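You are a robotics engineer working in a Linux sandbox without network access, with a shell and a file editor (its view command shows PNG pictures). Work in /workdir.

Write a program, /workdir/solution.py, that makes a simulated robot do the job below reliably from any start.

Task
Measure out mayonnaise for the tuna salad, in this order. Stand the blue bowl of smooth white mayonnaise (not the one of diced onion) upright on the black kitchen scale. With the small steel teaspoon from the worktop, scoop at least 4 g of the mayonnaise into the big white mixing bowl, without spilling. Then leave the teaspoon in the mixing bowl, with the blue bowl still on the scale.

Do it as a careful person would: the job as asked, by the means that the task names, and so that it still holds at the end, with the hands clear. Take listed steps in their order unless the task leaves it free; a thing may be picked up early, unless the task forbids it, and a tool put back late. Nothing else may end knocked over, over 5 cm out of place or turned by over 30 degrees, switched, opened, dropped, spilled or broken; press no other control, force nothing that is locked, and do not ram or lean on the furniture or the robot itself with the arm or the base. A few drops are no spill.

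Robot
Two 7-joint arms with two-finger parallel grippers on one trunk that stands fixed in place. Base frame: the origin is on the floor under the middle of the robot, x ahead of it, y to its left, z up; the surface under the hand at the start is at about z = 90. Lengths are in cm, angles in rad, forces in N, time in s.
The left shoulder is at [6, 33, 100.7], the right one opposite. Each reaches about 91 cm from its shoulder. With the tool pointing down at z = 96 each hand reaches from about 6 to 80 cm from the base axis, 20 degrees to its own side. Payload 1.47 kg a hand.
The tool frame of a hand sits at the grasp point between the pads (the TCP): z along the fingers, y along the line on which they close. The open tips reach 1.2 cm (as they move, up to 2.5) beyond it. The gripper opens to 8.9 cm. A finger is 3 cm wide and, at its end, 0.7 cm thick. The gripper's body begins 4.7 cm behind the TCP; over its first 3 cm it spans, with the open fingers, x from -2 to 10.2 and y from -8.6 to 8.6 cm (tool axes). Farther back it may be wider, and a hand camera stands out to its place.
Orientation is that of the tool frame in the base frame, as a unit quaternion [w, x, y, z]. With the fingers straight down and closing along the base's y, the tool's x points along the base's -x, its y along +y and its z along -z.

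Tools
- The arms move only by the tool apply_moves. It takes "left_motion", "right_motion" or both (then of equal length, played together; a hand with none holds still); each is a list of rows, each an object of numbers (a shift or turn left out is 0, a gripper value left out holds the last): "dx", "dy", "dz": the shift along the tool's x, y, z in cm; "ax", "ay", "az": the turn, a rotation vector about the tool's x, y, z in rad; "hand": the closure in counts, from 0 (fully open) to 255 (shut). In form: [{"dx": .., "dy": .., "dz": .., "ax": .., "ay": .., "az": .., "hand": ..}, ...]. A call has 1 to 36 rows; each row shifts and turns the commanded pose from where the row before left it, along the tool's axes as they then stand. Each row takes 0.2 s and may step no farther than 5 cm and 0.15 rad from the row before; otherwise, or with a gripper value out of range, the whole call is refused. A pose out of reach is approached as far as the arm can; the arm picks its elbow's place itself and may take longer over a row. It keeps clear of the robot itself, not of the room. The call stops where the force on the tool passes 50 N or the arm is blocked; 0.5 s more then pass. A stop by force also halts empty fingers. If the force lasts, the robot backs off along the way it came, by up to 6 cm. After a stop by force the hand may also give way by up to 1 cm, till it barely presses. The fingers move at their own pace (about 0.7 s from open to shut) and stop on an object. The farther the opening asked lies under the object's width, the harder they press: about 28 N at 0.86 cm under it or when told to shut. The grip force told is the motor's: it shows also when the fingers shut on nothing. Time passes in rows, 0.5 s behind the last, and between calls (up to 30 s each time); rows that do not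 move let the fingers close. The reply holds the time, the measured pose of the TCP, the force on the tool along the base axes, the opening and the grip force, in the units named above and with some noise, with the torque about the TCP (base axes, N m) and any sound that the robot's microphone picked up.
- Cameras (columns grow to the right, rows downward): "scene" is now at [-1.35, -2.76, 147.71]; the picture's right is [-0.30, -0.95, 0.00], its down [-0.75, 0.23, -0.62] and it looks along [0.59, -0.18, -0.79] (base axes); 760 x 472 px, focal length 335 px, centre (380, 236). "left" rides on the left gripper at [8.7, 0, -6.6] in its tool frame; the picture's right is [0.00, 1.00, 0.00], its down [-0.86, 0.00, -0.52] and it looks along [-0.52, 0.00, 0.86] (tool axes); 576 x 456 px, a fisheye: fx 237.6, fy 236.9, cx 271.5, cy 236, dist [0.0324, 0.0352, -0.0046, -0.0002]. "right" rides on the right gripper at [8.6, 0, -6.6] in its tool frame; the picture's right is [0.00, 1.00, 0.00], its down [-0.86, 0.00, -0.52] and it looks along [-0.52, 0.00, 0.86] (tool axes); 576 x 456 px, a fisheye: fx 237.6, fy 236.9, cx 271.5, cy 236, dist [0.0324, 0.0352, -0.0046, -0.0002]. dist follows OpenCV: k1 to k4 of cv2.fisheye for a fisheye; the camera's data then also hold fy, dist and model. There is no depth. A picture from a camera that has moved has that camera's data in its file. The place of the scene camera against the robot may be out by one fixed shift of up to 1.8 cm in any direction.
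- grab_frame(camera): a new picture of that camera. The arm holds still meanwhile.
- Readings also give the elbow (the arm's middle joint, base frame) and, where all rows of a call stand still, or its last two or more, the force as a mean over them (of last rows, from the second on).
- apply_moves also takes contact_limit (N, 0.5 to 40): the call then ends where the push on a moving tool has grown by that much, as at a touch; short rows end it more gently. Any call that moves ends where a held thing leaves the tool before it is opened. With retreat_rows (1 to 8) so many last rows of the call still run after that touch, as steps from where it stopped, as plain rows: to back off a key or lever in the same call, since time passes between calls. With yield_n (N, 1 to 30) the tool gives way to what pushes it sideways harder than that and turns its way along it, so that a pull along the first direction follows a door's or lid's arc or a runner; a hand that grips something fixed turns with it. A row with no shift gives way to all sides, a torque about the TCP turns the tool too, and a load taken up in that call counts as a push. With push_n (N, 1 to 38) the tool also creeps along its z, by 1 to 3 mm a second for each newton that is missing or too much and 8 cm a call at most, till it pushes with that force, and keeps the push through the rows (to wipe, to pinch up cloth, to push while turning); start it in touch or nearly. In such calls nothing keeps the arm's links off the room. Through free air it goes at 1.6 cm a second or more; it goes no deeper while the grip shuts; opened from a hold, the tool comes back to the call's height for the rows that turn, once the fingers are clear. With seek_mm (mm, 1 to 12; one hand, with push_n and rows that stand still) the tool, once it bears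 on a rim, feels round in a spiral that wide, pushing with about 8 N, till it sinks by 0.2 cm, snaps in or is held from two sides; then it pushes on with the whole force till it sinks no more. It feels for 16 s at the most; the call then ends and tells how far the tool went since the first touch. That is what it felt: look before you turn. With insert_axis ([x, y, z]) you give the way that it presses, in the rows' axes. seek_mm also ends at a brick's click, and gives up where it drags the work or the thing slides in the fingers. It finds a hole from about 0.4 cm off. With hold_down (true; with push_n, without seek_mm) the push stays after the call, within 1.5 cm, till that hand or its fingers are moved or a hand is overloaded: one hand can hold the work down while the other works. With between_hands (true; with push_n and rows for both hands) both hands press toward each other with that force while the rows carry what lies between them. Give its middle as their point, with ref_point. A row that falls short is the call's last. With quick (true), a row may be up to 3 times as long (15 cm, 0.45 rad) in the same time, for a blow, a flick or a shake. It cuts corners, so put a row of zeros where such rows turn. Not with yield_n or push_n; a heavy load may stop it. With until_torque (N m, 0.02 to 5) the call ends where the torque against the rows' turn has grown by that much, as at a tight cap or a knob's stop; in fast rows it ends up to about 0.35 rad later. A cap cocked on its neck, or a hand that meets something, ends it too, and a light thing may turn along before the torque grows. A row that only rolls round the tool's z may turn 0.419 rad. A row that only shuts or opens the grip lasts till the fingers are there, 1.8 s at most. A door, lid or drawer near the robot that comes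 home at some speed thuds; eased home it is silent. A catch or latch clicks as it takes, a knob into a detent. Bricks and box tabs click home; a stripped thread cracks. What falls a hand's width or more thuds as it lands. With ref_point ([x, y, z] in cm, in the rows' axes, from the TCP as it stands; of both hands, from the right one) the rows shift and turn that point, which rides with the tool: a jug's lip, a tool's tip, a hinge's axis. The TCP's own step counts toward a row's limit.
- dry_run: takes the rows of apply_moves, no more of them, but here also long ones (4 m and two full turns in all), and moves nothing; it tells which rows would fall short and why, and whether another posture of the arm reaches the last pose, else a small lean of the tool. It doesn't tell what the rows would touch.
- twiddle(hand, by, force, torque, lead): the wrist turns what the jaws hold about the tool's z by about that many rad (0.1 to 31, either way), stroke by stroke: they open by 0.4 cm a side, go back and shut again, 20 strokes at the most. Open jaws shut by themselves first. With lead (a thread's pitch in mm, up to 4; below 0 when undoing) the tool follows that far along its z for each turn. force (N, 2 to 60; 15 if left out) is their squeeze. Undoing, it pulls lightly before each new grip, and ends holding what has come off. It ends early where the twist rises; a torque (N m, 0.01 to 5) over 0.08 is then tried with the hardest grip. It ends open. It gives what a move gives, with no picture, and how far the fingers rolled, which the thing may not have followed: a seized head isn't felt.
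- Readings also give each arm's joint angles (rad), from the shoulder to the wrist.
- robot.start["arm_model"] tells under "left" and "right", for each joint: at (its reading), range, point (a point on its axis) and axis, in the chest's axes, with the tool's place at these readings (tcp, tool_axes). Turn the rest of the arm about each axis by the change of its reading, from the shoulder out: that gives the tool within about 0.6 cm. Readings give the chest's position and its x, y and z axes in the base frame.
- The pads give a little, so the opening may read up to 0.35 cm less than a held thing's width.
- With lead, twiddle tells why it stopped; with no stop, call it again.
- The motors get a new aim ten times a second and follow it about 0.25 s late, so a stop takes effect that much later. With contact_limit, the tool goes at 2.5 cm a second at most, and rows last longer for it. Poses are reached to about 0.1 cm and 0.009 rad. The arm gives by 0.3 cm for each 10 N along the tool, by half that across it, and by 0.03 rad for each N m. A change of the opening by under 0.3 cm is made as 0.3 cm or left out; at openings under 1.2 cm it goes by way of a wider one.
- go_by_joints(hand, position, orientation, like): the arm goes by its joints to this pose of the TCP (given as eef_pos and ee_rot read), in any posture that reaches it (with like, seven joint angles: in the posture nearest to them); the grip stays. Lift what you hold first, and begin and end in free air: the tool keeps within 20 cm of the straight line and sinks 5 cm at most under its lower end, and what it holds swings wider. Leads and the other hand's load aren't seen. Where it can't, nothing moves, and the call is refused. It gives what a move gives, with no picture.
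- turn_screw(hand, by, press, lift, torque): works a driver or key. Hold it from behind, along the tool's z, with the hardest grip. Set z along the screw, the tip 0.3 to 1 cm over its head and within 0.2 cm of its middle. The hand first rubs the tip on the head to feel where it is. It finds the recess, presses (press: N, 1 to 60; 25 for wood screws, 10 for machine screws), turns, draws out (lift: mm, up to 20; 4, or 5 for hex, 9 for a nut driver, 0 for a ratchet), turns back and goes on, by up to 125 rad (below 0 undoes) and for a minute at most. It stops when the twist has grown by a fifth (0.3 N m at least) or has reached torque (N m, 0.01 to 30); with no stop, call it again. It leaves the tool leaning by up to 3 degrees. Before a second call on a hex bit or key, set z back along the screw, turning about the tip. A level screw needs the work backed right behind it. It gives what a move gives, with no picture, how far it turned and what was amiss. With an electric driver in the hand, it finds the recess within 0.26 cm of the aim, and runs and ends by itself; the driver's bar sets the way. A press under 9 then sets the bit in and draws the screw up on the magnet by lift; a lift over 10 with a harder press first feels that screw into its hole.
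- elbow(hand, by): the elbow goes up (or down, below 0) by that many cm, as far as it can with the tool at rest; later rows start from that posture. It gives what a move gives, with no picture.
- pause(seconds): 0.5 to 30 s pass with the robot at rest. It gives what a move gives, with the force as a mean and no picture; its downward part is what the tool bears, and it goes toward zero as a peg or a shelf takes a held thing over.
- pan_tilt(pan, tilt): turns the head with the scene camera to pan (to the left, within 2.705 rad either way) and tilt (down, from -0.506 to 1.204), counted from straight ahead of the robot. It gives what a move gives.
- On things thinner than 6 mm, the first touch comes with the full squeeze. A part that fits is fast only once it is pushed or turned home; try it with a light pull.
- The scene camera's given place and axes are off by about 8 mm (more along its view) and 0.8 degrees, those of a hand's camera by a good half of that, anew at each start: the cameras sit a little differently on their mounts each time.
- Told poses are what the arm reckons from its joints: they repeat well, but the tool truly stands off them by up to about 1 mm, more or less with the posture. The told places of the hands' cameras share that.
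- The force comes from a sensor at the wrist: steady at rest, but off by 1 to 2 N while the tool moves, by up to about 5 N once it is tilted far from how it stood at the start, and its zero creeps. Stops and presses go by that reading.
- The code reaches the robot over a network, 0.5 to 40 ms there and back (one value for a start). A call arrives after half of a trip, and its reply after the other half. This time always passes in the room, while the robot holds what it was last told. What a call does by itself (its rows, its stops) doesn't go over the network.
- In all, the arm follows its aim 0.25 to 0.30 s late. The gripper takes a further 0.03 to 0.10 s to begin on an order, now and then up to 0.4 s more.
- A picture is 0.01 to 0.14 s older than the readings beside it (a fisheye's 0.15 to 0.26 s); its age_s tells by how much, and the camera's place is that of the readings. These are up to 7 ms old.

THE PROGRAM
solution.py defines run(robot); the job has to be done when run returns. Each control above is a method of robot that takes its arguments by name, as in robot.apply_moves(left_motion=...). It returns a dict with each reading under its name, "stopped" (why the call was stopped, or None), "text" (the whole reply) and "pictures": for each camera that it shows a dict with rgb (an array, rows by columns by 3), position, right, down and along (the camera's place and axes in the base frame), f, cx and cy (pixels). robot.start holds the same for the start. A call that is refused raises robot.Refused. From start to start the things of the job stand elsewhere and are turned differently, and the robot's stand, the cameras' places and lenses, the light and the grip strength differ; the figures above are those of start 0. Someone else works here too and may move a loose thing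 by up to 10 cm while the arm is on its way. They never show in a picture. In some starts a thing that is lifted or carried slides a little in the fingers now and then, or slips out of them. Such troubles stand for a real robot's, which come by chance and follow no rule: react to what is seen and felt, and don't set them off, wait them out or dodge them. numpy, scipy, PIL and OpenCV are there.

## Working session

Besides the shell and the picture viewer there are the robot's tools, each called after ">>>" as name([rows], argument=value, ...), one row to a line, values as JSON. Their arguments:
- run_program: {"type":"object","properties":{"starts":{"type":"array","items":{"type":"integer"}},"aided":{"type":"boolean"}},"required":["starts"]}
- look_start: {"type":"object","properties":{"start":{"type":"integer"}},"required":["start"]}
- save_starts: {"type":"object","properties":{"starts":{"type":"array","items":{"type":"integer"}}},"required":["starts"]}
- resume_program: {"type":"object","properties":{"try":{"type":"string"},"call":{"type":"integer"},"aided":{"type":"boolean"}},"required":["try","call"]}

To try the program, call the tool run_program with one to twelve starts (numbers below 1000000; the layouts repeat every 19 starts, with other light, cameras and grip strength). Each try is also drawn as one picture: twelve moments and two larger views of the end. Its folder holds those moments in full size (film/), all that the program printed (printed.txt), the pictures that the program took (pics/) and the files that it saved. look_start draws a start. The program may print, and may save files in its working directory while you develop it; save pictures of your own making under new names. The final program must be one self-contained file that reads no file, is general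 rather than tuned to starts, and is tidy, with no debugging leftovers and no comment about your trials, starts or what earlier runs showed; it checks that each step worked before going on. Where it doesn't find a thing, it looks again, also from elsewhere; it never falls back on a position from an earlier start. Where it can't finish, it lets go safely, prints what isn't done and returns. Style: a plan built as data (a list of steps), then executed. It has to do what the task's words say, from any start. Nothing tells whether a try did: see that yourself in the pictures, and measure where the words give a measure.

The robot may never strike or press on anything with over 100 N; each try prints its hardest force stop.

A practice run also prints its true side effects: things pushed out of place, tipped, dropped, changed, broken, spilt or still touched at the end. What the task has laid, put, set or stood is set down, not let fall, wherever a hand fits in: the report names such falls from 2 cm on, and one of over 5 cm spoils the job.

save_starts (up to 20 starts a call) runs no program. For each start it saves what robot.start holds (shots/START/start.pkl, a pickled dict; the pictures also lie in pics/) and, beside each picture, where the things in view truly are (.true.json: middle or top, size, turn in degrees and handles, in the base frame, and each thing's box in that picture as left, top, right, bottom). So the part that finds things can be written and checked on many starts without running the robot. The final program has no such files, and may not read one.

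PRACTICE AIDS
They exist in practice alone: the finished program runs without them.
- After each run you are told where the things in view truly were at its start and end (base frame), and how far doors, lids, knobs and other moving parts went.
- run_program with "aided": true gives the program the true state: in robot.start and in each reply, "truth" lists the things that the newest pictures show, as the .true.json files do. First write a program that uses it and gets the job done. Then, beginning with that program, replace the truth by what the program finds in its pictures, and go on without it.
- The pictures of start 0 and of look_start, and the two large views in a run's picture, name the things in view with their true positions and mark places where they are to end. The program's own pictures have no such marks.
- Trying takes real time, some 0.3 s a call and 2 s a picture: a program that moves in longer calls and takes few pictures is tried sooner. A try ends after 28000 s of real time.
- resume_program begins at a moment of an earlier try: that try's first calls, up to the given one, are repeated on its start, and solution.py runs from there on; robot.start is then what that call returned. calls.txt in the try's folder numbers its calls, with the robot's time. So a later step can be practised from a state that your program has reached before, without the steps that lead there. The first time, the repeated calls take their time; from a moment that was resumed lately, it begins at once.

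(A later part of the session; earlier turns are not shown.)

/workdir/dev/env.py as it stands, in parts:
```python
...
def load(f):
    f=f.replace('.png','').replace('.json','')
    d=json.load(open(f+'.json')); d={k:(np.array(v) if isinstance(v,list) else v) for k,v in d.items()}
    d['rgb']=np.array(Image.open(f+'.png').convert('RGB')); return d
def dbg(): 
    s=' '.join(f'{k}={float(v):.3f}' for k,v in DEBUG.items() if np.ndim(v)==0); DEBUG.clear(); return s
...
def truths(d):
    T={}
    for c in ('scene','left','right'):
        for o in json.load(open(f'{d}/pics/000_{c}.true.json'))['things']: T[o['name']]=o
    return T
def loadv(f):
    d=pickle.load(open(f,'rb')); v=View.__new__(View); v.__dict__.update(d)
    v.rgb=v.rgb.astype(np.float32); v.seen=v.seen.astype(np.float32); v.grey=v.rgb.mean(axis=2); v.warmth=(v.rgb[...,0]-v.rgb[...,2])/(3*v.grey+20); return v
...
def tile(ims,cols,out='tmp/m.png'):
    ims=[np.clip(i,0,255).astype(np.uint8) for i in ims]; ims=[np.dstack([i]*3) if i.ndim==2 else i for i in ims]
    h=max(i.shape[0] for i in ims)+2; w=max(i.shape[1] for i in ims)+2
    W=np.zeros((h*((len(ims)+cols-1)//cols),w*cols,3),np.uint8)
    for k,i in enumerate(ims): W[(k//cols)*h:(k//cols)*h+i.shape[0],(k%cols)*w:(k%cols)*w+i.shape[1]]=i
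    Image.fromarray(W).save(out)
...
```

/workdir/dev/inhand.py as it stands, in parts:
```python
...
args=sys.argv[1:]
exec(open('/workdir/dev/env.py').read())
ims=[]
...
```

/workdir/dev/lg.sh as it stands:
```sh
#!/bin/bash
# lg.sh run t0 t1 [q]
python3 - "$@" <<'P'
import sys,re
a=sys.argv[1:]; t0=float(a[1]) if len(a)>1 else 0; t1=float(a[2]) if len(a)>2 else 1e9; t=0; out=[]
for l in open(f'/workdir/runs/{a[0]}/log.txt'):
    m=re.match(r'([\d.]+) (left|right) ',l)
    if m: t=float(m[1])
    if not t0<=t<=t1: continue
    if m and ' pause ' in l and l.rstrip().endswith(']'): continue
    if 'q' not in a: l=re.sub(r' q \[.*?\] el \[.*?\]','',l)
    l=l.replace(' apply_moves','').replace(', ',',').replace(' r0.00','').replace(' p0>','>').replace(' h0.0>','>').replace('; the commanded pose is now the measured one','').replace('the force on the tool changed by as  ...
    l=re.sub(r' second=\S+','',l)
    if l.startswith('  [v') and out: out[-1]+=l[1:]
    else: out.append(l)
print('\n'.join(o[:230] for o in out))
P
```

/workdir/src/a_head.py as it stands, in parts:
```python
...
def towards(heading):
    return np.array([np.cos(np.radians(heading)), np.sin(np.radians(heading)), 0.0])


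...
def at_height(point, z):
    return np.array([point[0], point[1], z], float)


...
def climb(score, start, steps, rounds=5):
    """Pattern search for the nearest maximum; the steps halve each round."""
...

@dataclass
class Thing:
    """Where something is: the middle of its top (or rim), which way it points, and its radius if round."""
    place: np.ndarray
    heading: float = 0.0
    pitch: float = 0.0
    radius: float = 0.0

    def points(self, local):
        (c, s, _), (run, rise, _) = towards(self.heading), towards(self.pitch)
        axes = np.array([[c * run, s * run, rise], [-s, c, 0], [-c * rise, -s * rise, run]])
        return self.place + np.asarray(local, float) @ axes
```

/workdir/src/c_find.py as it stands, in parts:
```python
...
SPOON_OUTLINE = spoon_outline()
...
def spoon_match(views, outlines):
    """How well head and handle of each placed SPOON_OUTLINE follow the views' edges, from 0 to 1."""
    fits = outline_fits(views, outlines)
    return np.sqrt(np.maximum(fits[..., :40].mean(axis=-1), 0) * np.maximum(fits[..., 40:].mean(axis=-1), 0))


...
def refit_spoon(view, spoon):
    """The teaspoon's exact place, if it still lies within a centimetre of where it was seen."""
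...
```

View /workdir/tmp/m.png

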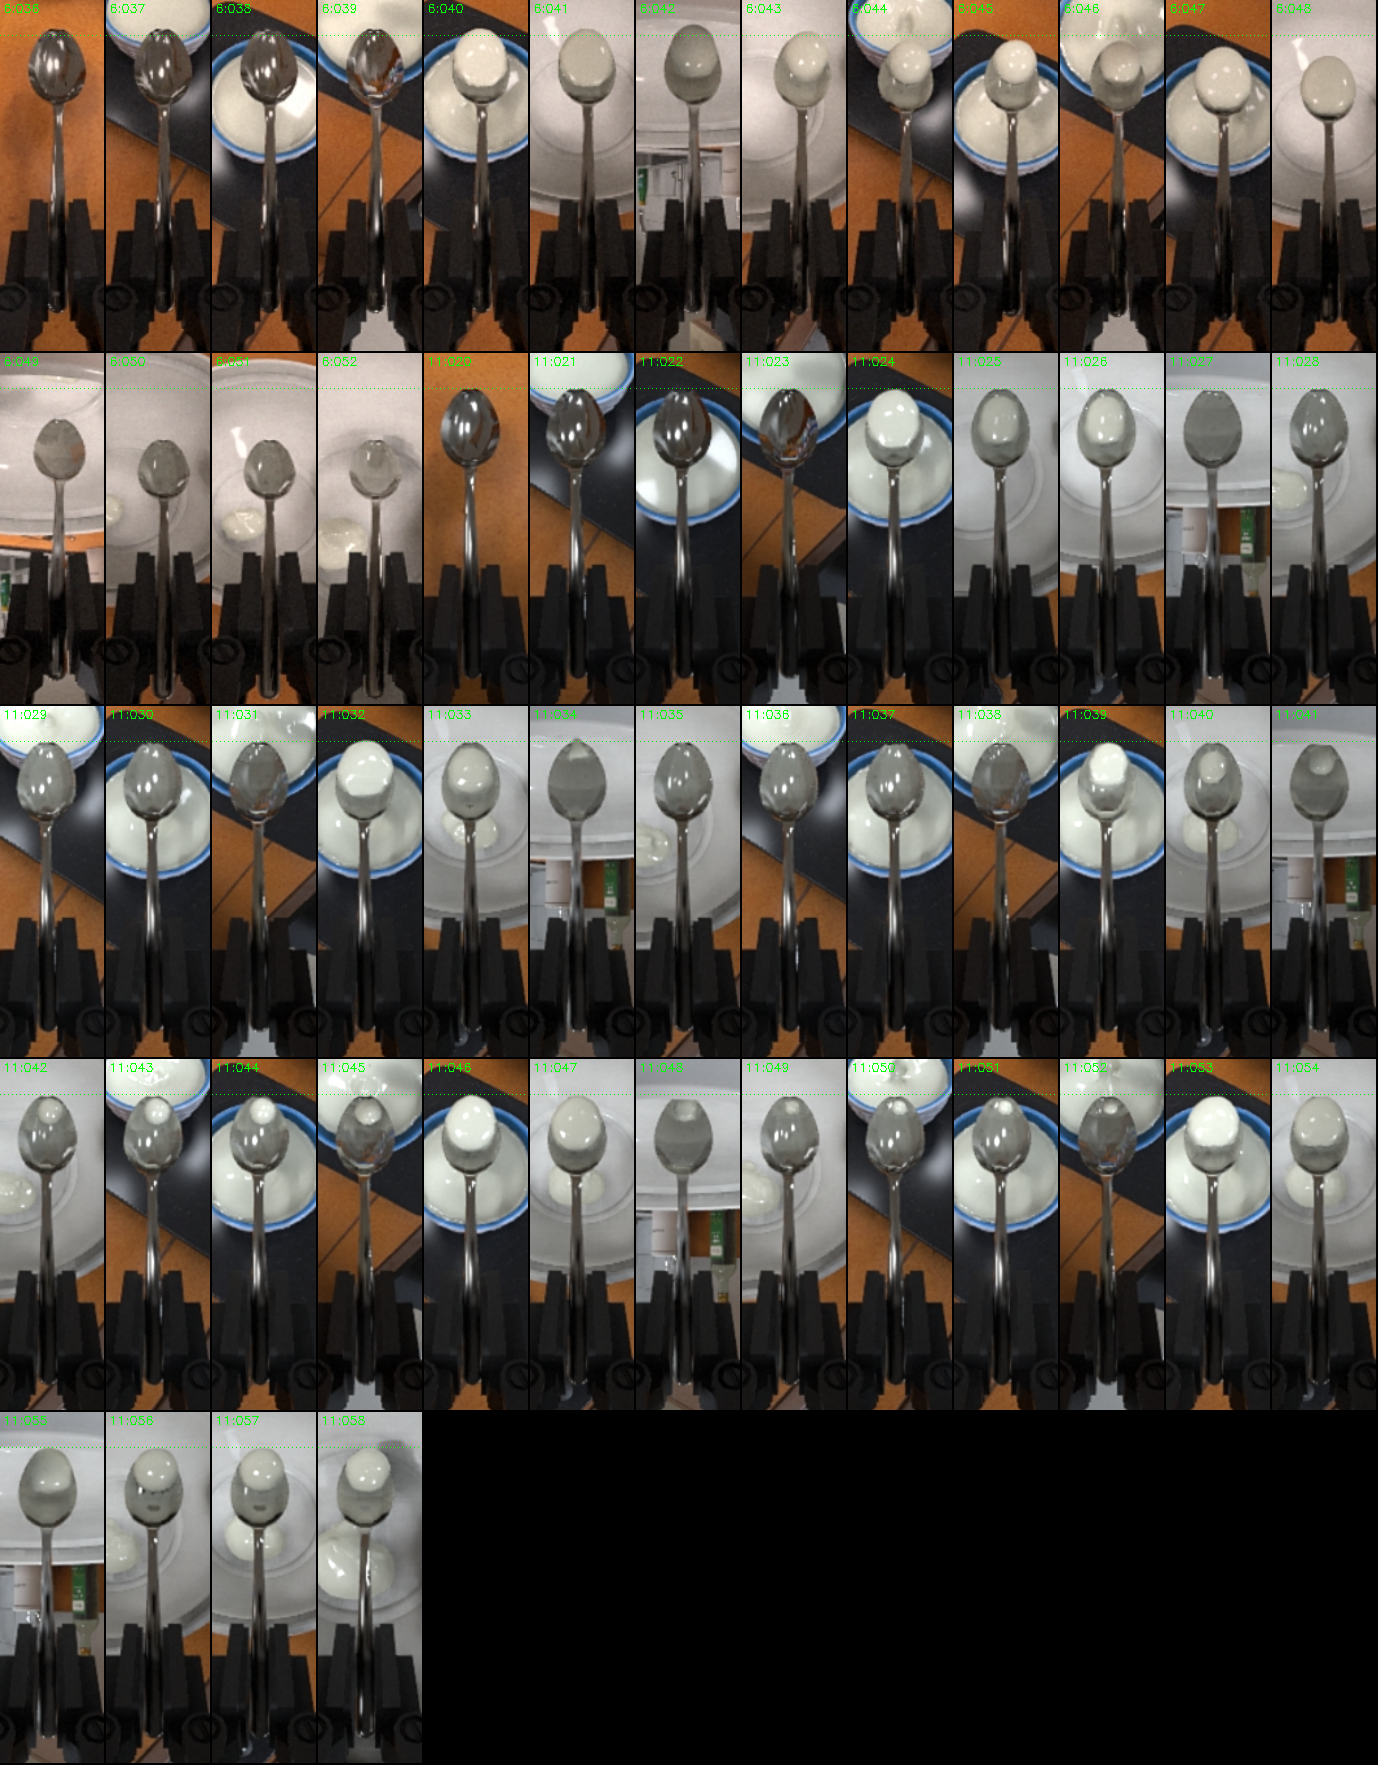

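```bash
cd /workdir
cat > tmp/a.py <<'P'
exec(open('/workdir/dev/env.py').read())
ims=[]
for d,ns in (('012_start0',(21,26,27,28,29,30)),('012_start6',(15,20,25,30,35,36)),('012_start11',(19,20))):
  for n in ns:
    v=loadv(glob.glob(f'runs/{d}/v{n:03d}*')[0])
    T=v.truth
    if n in(21,): print(T if not isinstance(T,dict) else {k:str(x)[:600] for k,x in T.items()})
    im=np.ascontiguousarray(v.rgb[110:400,242:302]); im=np.clip(255*(im/255)**0.7,0,255).astype(np.uint8); im=cv2.resize(im,None,fx=2,fy=2,interpolation=cv2.INTER_CUBIC)
    cv2.putText(im,d[9:]+':%d'%n,(3,12),0,0.4,(0,255,0),1); ims.append(im)
tile(ims,14)
P
python3 tmp/a.py | cut -c1-1500
```

```text
[{'name': 'mayonnaise bowl', 'centre': [44.8, 1.2, 94.1], 'size': [8.3, 8.3, 4.7], 'yaw': -89.0, 'tilt': 0, 'foot_top_z': [91.8, 96.5]}, {'name': 'kitchen scale pan', 'top': [45.8, 1.0, 91.8], 'size': [14.6, 14.0], 'yaw': -90.0}, {'name': 'teaspoon', 'centre': [56.3, 19.2, 90.7], 'size': [14.0, 2.9, 1.4], 'yaw': 59.0, 'tilt': 18, 'foot_top_z': [89.6, 91.9], 'handles': [[55.3, 17.5, 90.7]]}, {'name': 'mixing bowl', 'centre': [46.0, -23.0, 95.0], 'size': [22.0, 21.7, 10.0], 'yaw': -90.0, 'tilt': 0, 'foot_top_z': [90.0, 100.0]}, {'name': 'gherkin piece', 'centre': [61.3, 5.1, 92.7], 'size': [1.2, 1.1, 1.1], 'yaw': 34.0, 'tilt': 33, 'foot_top_z': [91.8, 93.6]}, {'name': 'gherkin piece', 'centre': [63.1, 6.7, 92.0], 'size': [1.9, 0.9, 0.8], 'yaw': 53.0, 'tilt': 75, 'foot_top_z': [90.9, 93.1]}, {'name': 'gherkin piece', 'centre': [62.2, 5.6, 92.7], 'size': [1.6, 1.4, 1.3], 'yaw': 126.0, 'tilt': 42, 'foot_top_z': [91.6, 93.8]}, {'name': 'gherkin piece', 'centre': [63.4, 6.3, 93.1], 'size': [2.0, 1.0, 0.9], 'yaw': 54.0, 'tilt': 14, 'foot_top_z': [92.4, 93.8]}, {'name': 'gherkin piece', 'centre': [61.4, 4.2, 92.0],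 'size': [1.5, 1.3, 1.2], 'yaw': -87.0, 'tilt': 12, 'foot_top_z': [91.2, 92.8]}, {'name': 'gherkin piece', 'centre': [62.4, 4.1, 91.9], 'size': [1.5, 1.2, 1.1], 'yaw': -96.0, 'tilt': 53, 'foot_top_z': [90.8, 93.0]}, {'name': 'gherkin piece', 'centre': [64.7, 6.2, 93.0], 'size': [1.6, 1.4, 1.3], 'yaw': 23.0, 'tilt': 40, 'foot_top_z': [92.0, 94.1]}, {'name': 'gherkin piece', '
```

View /workdir/tmp/m.png

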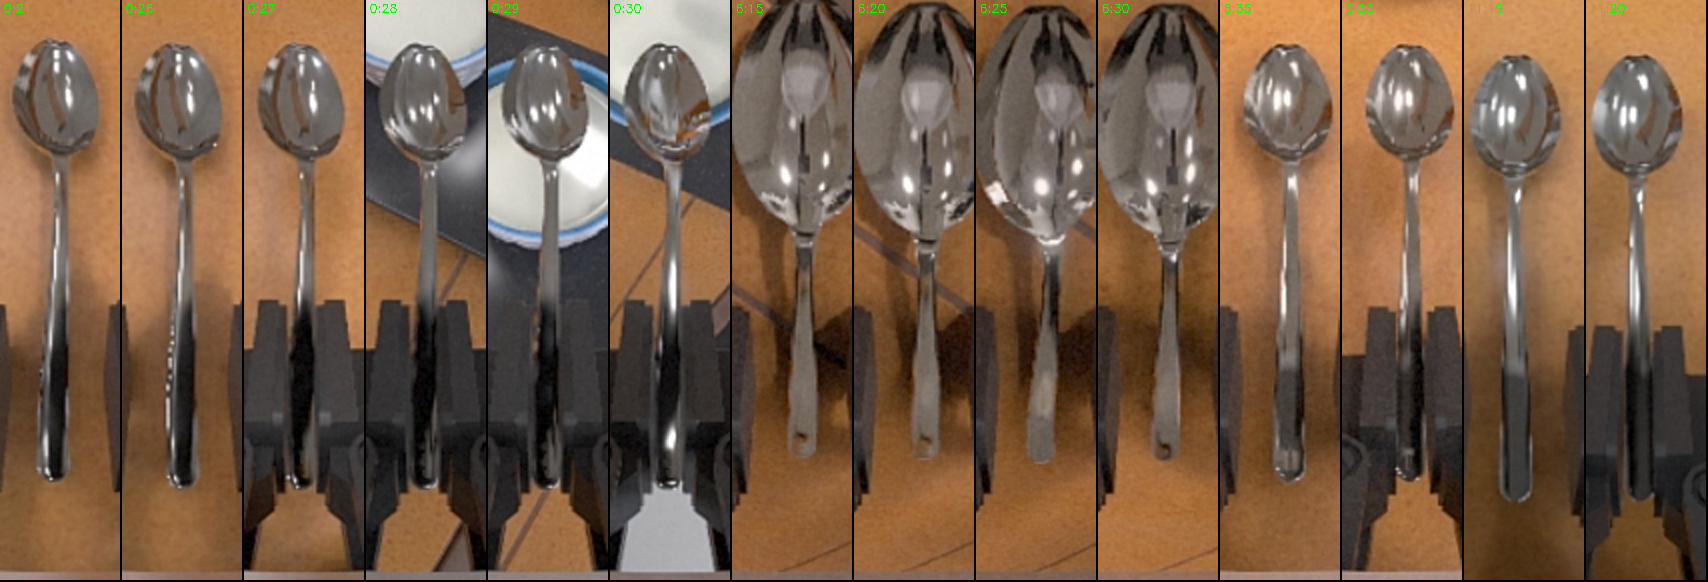

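```bash
cd /workdir
cat > tmp/a.py <<'P'
exec(open('/workdir/dev/env.py').read())
print([(d[6:],truths(d)['teaspoon'].get('tilt')) for d in sorted(glob.glob('shots/*'),key=lambda s:int(s[6:]))])
for d in sorted(glob.glob('runs/012_*')):
  out=[]
  for f in sorted(glob.glob(d+'/v*left.pkl')):
    v=pickle.load(open(f,'rb'))
    t=[o for o in v['truth'] or [] if o['name']=='teaspoon']
    if t: out.append(f"{int(f[-12:-9])}:{t[0]['tilt']}{'h' if v['opening']<1.2 else ''}")
  print(d,' '.join(out[:45]))
P
python3 tmp/a.py
```

```text
[('0', 0), ('1', 0), ('3', 0), ('4', 0), ('5', 0), ('6', 0), ('7', 0), ('8', 0), ('9', 0), ('10', 0), ('11', 0), ('12', 0), ('13', 0), ('14', 0), ('15', 0), ('16', 0), ('17', 0), ('18', 0)]
runs/012_start0 10:0 11:0 12:0 13:18 14:18 15:18 16:18 17:18 18:18 19:18 20:18 21:18 22:18 23:18 24:18 25:18 26:18 27:18h 28:18h 29:18h 30:56h 31:92h 32:92h 34:22 35:22 36:22 37:22 38:22 39:22 40:22 41:22 42:22 43:22 44:22 45:22 46:22 47:22 48:22 49:22 50:22 51:22
runs/012_start1 31:0 32:0 33:0 34:0 35:0 36:0h 37:0h 38:0h 39:57h 40:3h 41:9h 42:100h 43:4h 44:4h 45:26h 46:23 47:23 48:23 49:23 50:23 51:23 52:23 53:23 54:23 55:23 56:23 57:23 58:23 59:23 60:23 61:23 62:23 63:23 64:23 65:23 66:23 67:23 68:23 69:23 70:23 71:23 72:23 73:23 74:23 75:23
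runs/012_start11 10:0 11:0 12:0 13:0 14:0 15:0 16:0 17:0 18:0 19:0 20:0h 21:0h 22:0h 23:54h 24:0h 25:0h 26:0h 27:98h 28:0h 29:1h 30:1h 31:55h 32:0h 33:2h 34:98h 35:0h 36:1h 37:1h 38:55h 39:2h 40:1h 41:99h 42:1h 43:1h 44:1h 45:55h 46:1h 47:1h 48:99h 49:1h 50:1h 51:0h 52:55h 53:1h 54:1h
runs/012_start6 11:0 12:0 13:0 14:0 15:0 16:0 17:0 18:0 19:0 20:0 21:18 22:18 23:18 24:18 25:18 26:5 27:5 28:5 29:5 30:5 31:5 32:5 33:5 34:5 35:5 36:5h 37:5h 38:5h 39:55h 40:5h 41:5h 42:99h 43:5h 44:5h 45:4h 46:55h 47:4h 48:5h 49:102h 50:10h 51:7h 52:25h 53:21 54:21 55:21
```

```bash
cd /workdir && python3 - <<'P'
p='src/a_head.py'; s=open(p).read()
i=s.index('@dataclass\nclass Thing')
s=s[:i]+'''@dataclass
class Thing:
    """Where something is: the middle of its top (or rim), how it is turned, and its radius if round."""
    place: np.ndarray
    heading: float = 0.0
    pitch: float = 0.0
    roll: float = 0.0
    radius: float = 0.0

    @property
    def axes(self):
        (c, s, _), (run, rise, _), (flat, tilt, _) = towards(self.heading), towards(self.pitch), towards(self.roll)
        side, up = np.array([-s, c, 0]), np.array([-c * rise, -s * rise, run])
        return np.array([[c * run, s * run, rise], flat * side + tilt * up, flat * up - tilt * side])

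    def points(self, local):
        return self.place + np.asarray(local, float) @ self.axes


'''
open(p,'w').write(s)
P
cat > tmp/a.py <<'P'
exec(open('/workdir/dev/env.py').read())
for d,ns in (('012_start0',(20,21,25,26)),('012_start6',(14,15,19,20,24,25,29,30,34,35)),('012_start11',(13,14,18,19)),('012_start1',(34,35))):
  for n in ns:
    v=loadv(glob.glob(f'runs/{d}/v{n:03d}*')[0]); t=[o for o in v.truth if o['name']=='teaspoon'][0]
    s=refit_spoon(v,Thing(at_height(t['centre'],90.8),t['yaw'])); dbg()
    res=[]
    for roll in range(-30,31,6):
        p,val=climb(lambda p: spoon_match([v],Thing(at_height(p,90.8),p[2],0,roll).points(SPOON_OUTLINE)),[*s.place[:2],s.heading],[.08,.08,.8],3)
        res.append(val)
    print(d[4:],n,t['tilt'],'best',-30+6*np.argmax(res),np.round(res,2))
P
python3 tmp/a.py
```

```text
start0 20 18 best 12 [0.3  0.33 0.35 0.38 0.42 0.45 0.49 0.53 0.51 0.45 0.39]
start0 21 18 best 18 [0.34 0.35 0.36 0.35 0.37 0.41 0.45 0.52 0.54 0.52 0.44]
start0 25 18 best 18 [0.29 0.34 0.36 0.37 0.4  0.42 0.46 0.49 0.5  0.44 0.37]
start0 26 18 best 18 [0.3  0.35 0.37 0.37 0.37 0.41 0.44 0.49 0.52 0.48 0.47]
start6 14 0 best -6 [0.3  0.33 0.39 0.45 0.48 0.46 0.45 0.41 0.35 0.35 0.32]
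start6 15 0 best -6 [0.3  0.35 0.42 0.52 0.59 0.58 0.54 0.44 0.39 0.36 0.27]
start6 19 0 best 0 [0.33 0.31 0.35 0.43 0.48 0.48 0.47 0.44 0.38 0.34 0.36]
start6 20 0 best -6 [0.3  0.35 0.43 0.53 0.62 0.62 0.59 0.47 0.4  0.35 0.31]
start6 24 18 best 6 [0.25 0.29 0.35 0.39 0.4  0.42 0.44 0.44 0.41 0.34 0.27]
start6 25 18 best 12 [0.25 0.26 0.29 0.36 0.41 0.42 0.43 0.48 0.47 0.39 0.32]
start6 29 5 best 6 [0.3  0.31 0.35 0.4  0.45 0.51 0.51 0.48 0.4  0.36 0.33]
start6 30 5 best 0 [0.27 0.32 0.38 0.44 0.54 0.57 0.55 0.49 0.42 0.36 0.32]
start6 34 5 best 0 [0.42 0.43 0.45 0.48 0.55 0.59 0.59 0.55 0.53 0.49 0.43]
start6 35 5 best 6 [0.36 0.39 0.4  0.39 0.48 0.54 0.55 0.51 0.45 0.41 0.4 ]
start11 13 0 best -6 [0.31 0.31 0.33 0.37 0.44 0.44 0.42 0.38 0.33 0.32 0.3 ]
start11 14 0 best -6 [0.36 0.39 0.4  0.48 0.55 0.54 0.49 0.41 0.39 0.35 0.23]
start11 18 0 best 0 [0.37 0.41 0.43 0.5  0.53 0.54 0.51 0.47 0.42 0.41 0.38]
start11 19 0 best 0 [0.39 0.38 0.41 0.43 0.5  0.51 0.46 0.44 0.39 0.39 0.33]
start1 34 0 best -6 [0.37 0.36 0.42 0.5  0.53 0.52 0.5  0.47 0.43 0.41 0.33]
start1 35 0 best 0 [0.34 0.34 0.38 0.41 0.46 0.47 0.43 0.41 0.38 0.36 0.31]
```

```bash
cd /workdir
python3 - <<'P'
exec(open('/workdir/dev/env.py').read())
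ims=[]
for d,ns in (('012_start1',(46,47,48)),('012_start6',(53,54,55))):
    for n in ns:
        v=loadv(glob.glob(f'runs/{d}/v{n:03d}*')[0]); ims.append(v.rgb[40:380,40:520])
tile(ims,3)
print(set(o['name'] for o in v.truth))
P
dev/lg.sh 012_start1 30 150 | grep -vE "dish|^[0-9.]+ R.* w 8.8.$" | cut -c1-170
```

```text
{'steel cup', 'kitchen scale pan', 'kitchen scale tare button', 'anchovy fillet', 'mixing bowl', 'anchovy dish', 'mayonnaise bowl', 'teaspoon', 'kitchen scale'}
33.3 R[34.94,-16.83,111.49] F [1.3,0.7,-1.1] w 8.88 [v005_right]
spot mixing bowl <[39.05,-15.45,100.0]> score=0.597 edge=2.147
heading 46.53 0.6
37.7 R[68.71,0.56,98.77] F [0.9,0.4,-0.7] w 8.88 [v006_right]
spot blue bowl <[69.4,1.45,94.7]> score=0.164 grain=0.009 bright=195.423 blue=0.228 edge=0.135
41.4 R[69.42,1.55,94.5] F [1.1,1.0,1.1] w 8.88 [v007_right]
spot blue bowl <[69.48,1.43,94.7]> score=0.112 grain=0.013 bright=173.619 blue=0.190 edge=0.102
43.5 R[69.46,1.51,94.47] F [0.9,-0.4,-0.1] w 8.23
45.1 R[68.98,1.07,96.95] F [1.2,0.2,-2.9] w 8.23
way [[-0.5,-0.4,2.5],[-4.4,-2.5,2.5],[-8.3,-4.6,2.5],[-13.5,0.2,2.5],[-18.8,4.9,2.5],[-24.0,9.7,2.5]]
47.7 R[63.0,-2.01,97.07] F [1.6,1.3,0.8] w 6.72 stopped in row 8 (right hand): the held thing left the tool
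TROUBLE the blue bowl slipped out of the fingers
52.3 R[40.24,7.01,105.51] F [1.1,0.7,-1.0] w 8.88 [v008_right]
spot scale <[43.7,11.0,91.8] h0.4> score=0.597 edge=1.162
spot blue bowl None
55.5 R[58.37,-4.57,105.73] F [1.1,0.3,-0.7] w 8.88 [v009_right]
spot blue bowl <[65.77,-1.43,94.7]> score=0.158 grain=0.007 bright=230.587 blue=0.182 edge=0.136
57.8 R[53.46,1.5,105.55] F [1.0,0.7,-1.1] w 8.88 [v010_right]
60.6 R[61.24,-13.29,105.65] F [0.9,0.3,-0.9] w 8.88 [v011_right]
65.8 R[34.39,-17.87,111.7] F [1.0,0.4,-1.3] w 8.88 [v012_right]
spot mixing bowl <[39.05,-15.45,100.0]> score=0.593 edge=2.128
heading -12.16 0.02
69.8 R[64.66,-1.3,98.93] F [0.2,-0.6,-0.7] w 8.88 [v013_right]
spot blue bowl <[65.92,-1.33,94.7]> score=0.104 grain=0.020 bright=177.200 blue=0.206 edge=0.132
73.7 R[66.04,-1.41,94.41] F [0.0,-0.4,-0.5] w 8.88 [v014_right]
spot blue bowl None
TROUBLE the blue bowl is no longer where it was
80.0 R[40.18,7.0,105.55] F [1.1,0.6,-0.8] w 8.88 [v015_right]
spot scale <[43.75,11.05,91.8]> score=0.603 edge=1.157
spot blue bowl None
83.2 R[61.24,-3.76,105.63] F [0.8,0.3,-1.0] w 8.88 [v016_right]
spot blue bowl <[65.84,-1.41,94.7]> score=0.158 grain=0.006 bright=237.159 blue=0.176 edge=0.136
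85.7 R[53.57,1.56,105.63] F [1.2,0.3,-0.8] w 8.88 [v017_right]
88.5 R[61.26,-13.23,105.73] F [1.2,0.2,-0.8] w 8.88 [v018_right]
93.5 R[34.33,-17.86,111.57] F [1.2,0.3,-0.9] w 8.88 [v019_right]
spot mixing bowl <[39.0,-15.45,100.0]> score=0.593 edge=2.188
heading -10.17 0.02
97.7 R[64.76,-1.03,99.13] F [0.5,-0.2,-1.0] w 8.88 [v020_right]
spot blue bowl <[65.94,-1.36,94.7]> score=0.097 grain=0.019 bright=168.452 blue=0.200 edge=0.130
101.5 R[65.99,-1.41,94.41] F [0.8,0.0,-0.8] w 8.88 [v021_right]
spot blue bowl None
TROUBLE the blue bowl is no longer where it was
107.8 R[40.28,7.07,105.61] F [1.3,0.5,-0.7] w 8.88 [v022_right]
spot scale <[43.75,11.0,91.8]> score=0.613 edge=1.165
spot blue bowl None
111.0 R[61.32,-3.84,105.55] F [1.2,0.4,-0.9] w 8.88 [v023_right]
spot blue bowl <[65.84,-1.41,94.7]> score=0.159 grain=0.006 bright=237.607 blue=0.176 edge=0.136
113.5 R[53.6,1.52,105.64] F [0.8,0.3,-1.3] w 8.88 [v024_right]
116.4 R[61.23,-13.26,105.64] F [1.0,0.1,-1.2] w 8.88 [v025_right]
121.5 R[34.33,-17.92,111.74] F [1.1,0.2,-0.5] w 8.88 [v026_right]
spot mixing bowl <[39.05,-15.45,100.0]> score=0.592 edge=2.137
heading -10.17 0.02
125.5 R[64.86,-1.36,99.04] F [0.1,-0.7,-0.5] w 8.88 [v027_right]
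spot blue bowl <[65.92,-1.33,94.7]> score=0.101 grain=0.020 bright=172.448 blue=0.204 edge=0.133
129.4 R[65.99,-1.33,94.43] F [0.8,-0.4,-0.5] w 8.88 [v028_right]
spot blue bowl <[66.27,-1.51,94.7]> score=0.037 grain=0.033 bright=146.655 blue=0.156 edge=0.072
131.5 R[65.98,-1.32,94.47] F [-0.1,-1.2,-0.1] w 8.21
133.0 R[65.4,-1.19,96.96] F [0.1,-0.4,-2.9] w 8.21
way [[-0.6,0.1,2.5],[-3.2,-0.1,2.5],[-5.8,-0.2,2.5],[-10.8,4.0,2.5],[-15.7,8.3,2.5],[-20.7,12.5,2.5]]
138.4 R[45.14,11.1,97.01] F [0.7,-0.3,-2.7] w 8.21 [v029_right]
spot scale <[43.8,11.15,91.8]> score=0.539 edge=1.652
141.4 R[45.18,11.17,96.23] F [0.4,-0.2,-2.5] w 8.21 stopped in row 6 (right hand): TOUCH; the commanded pose now lies on the row's line,as far along as the tool got
147.8 R[40.32,7.1,105.49] F [1.2,0.7,-0.6] w 8.88 [v030_right]
spot scale <[43.65,11.05,91.8]> score=0.600 edge=1.149
spot blue bowl <[44.95,11.13,96.5]> score=0.164 grain=0.007 bright=191.642 blue=0.227 edge=0.062
```

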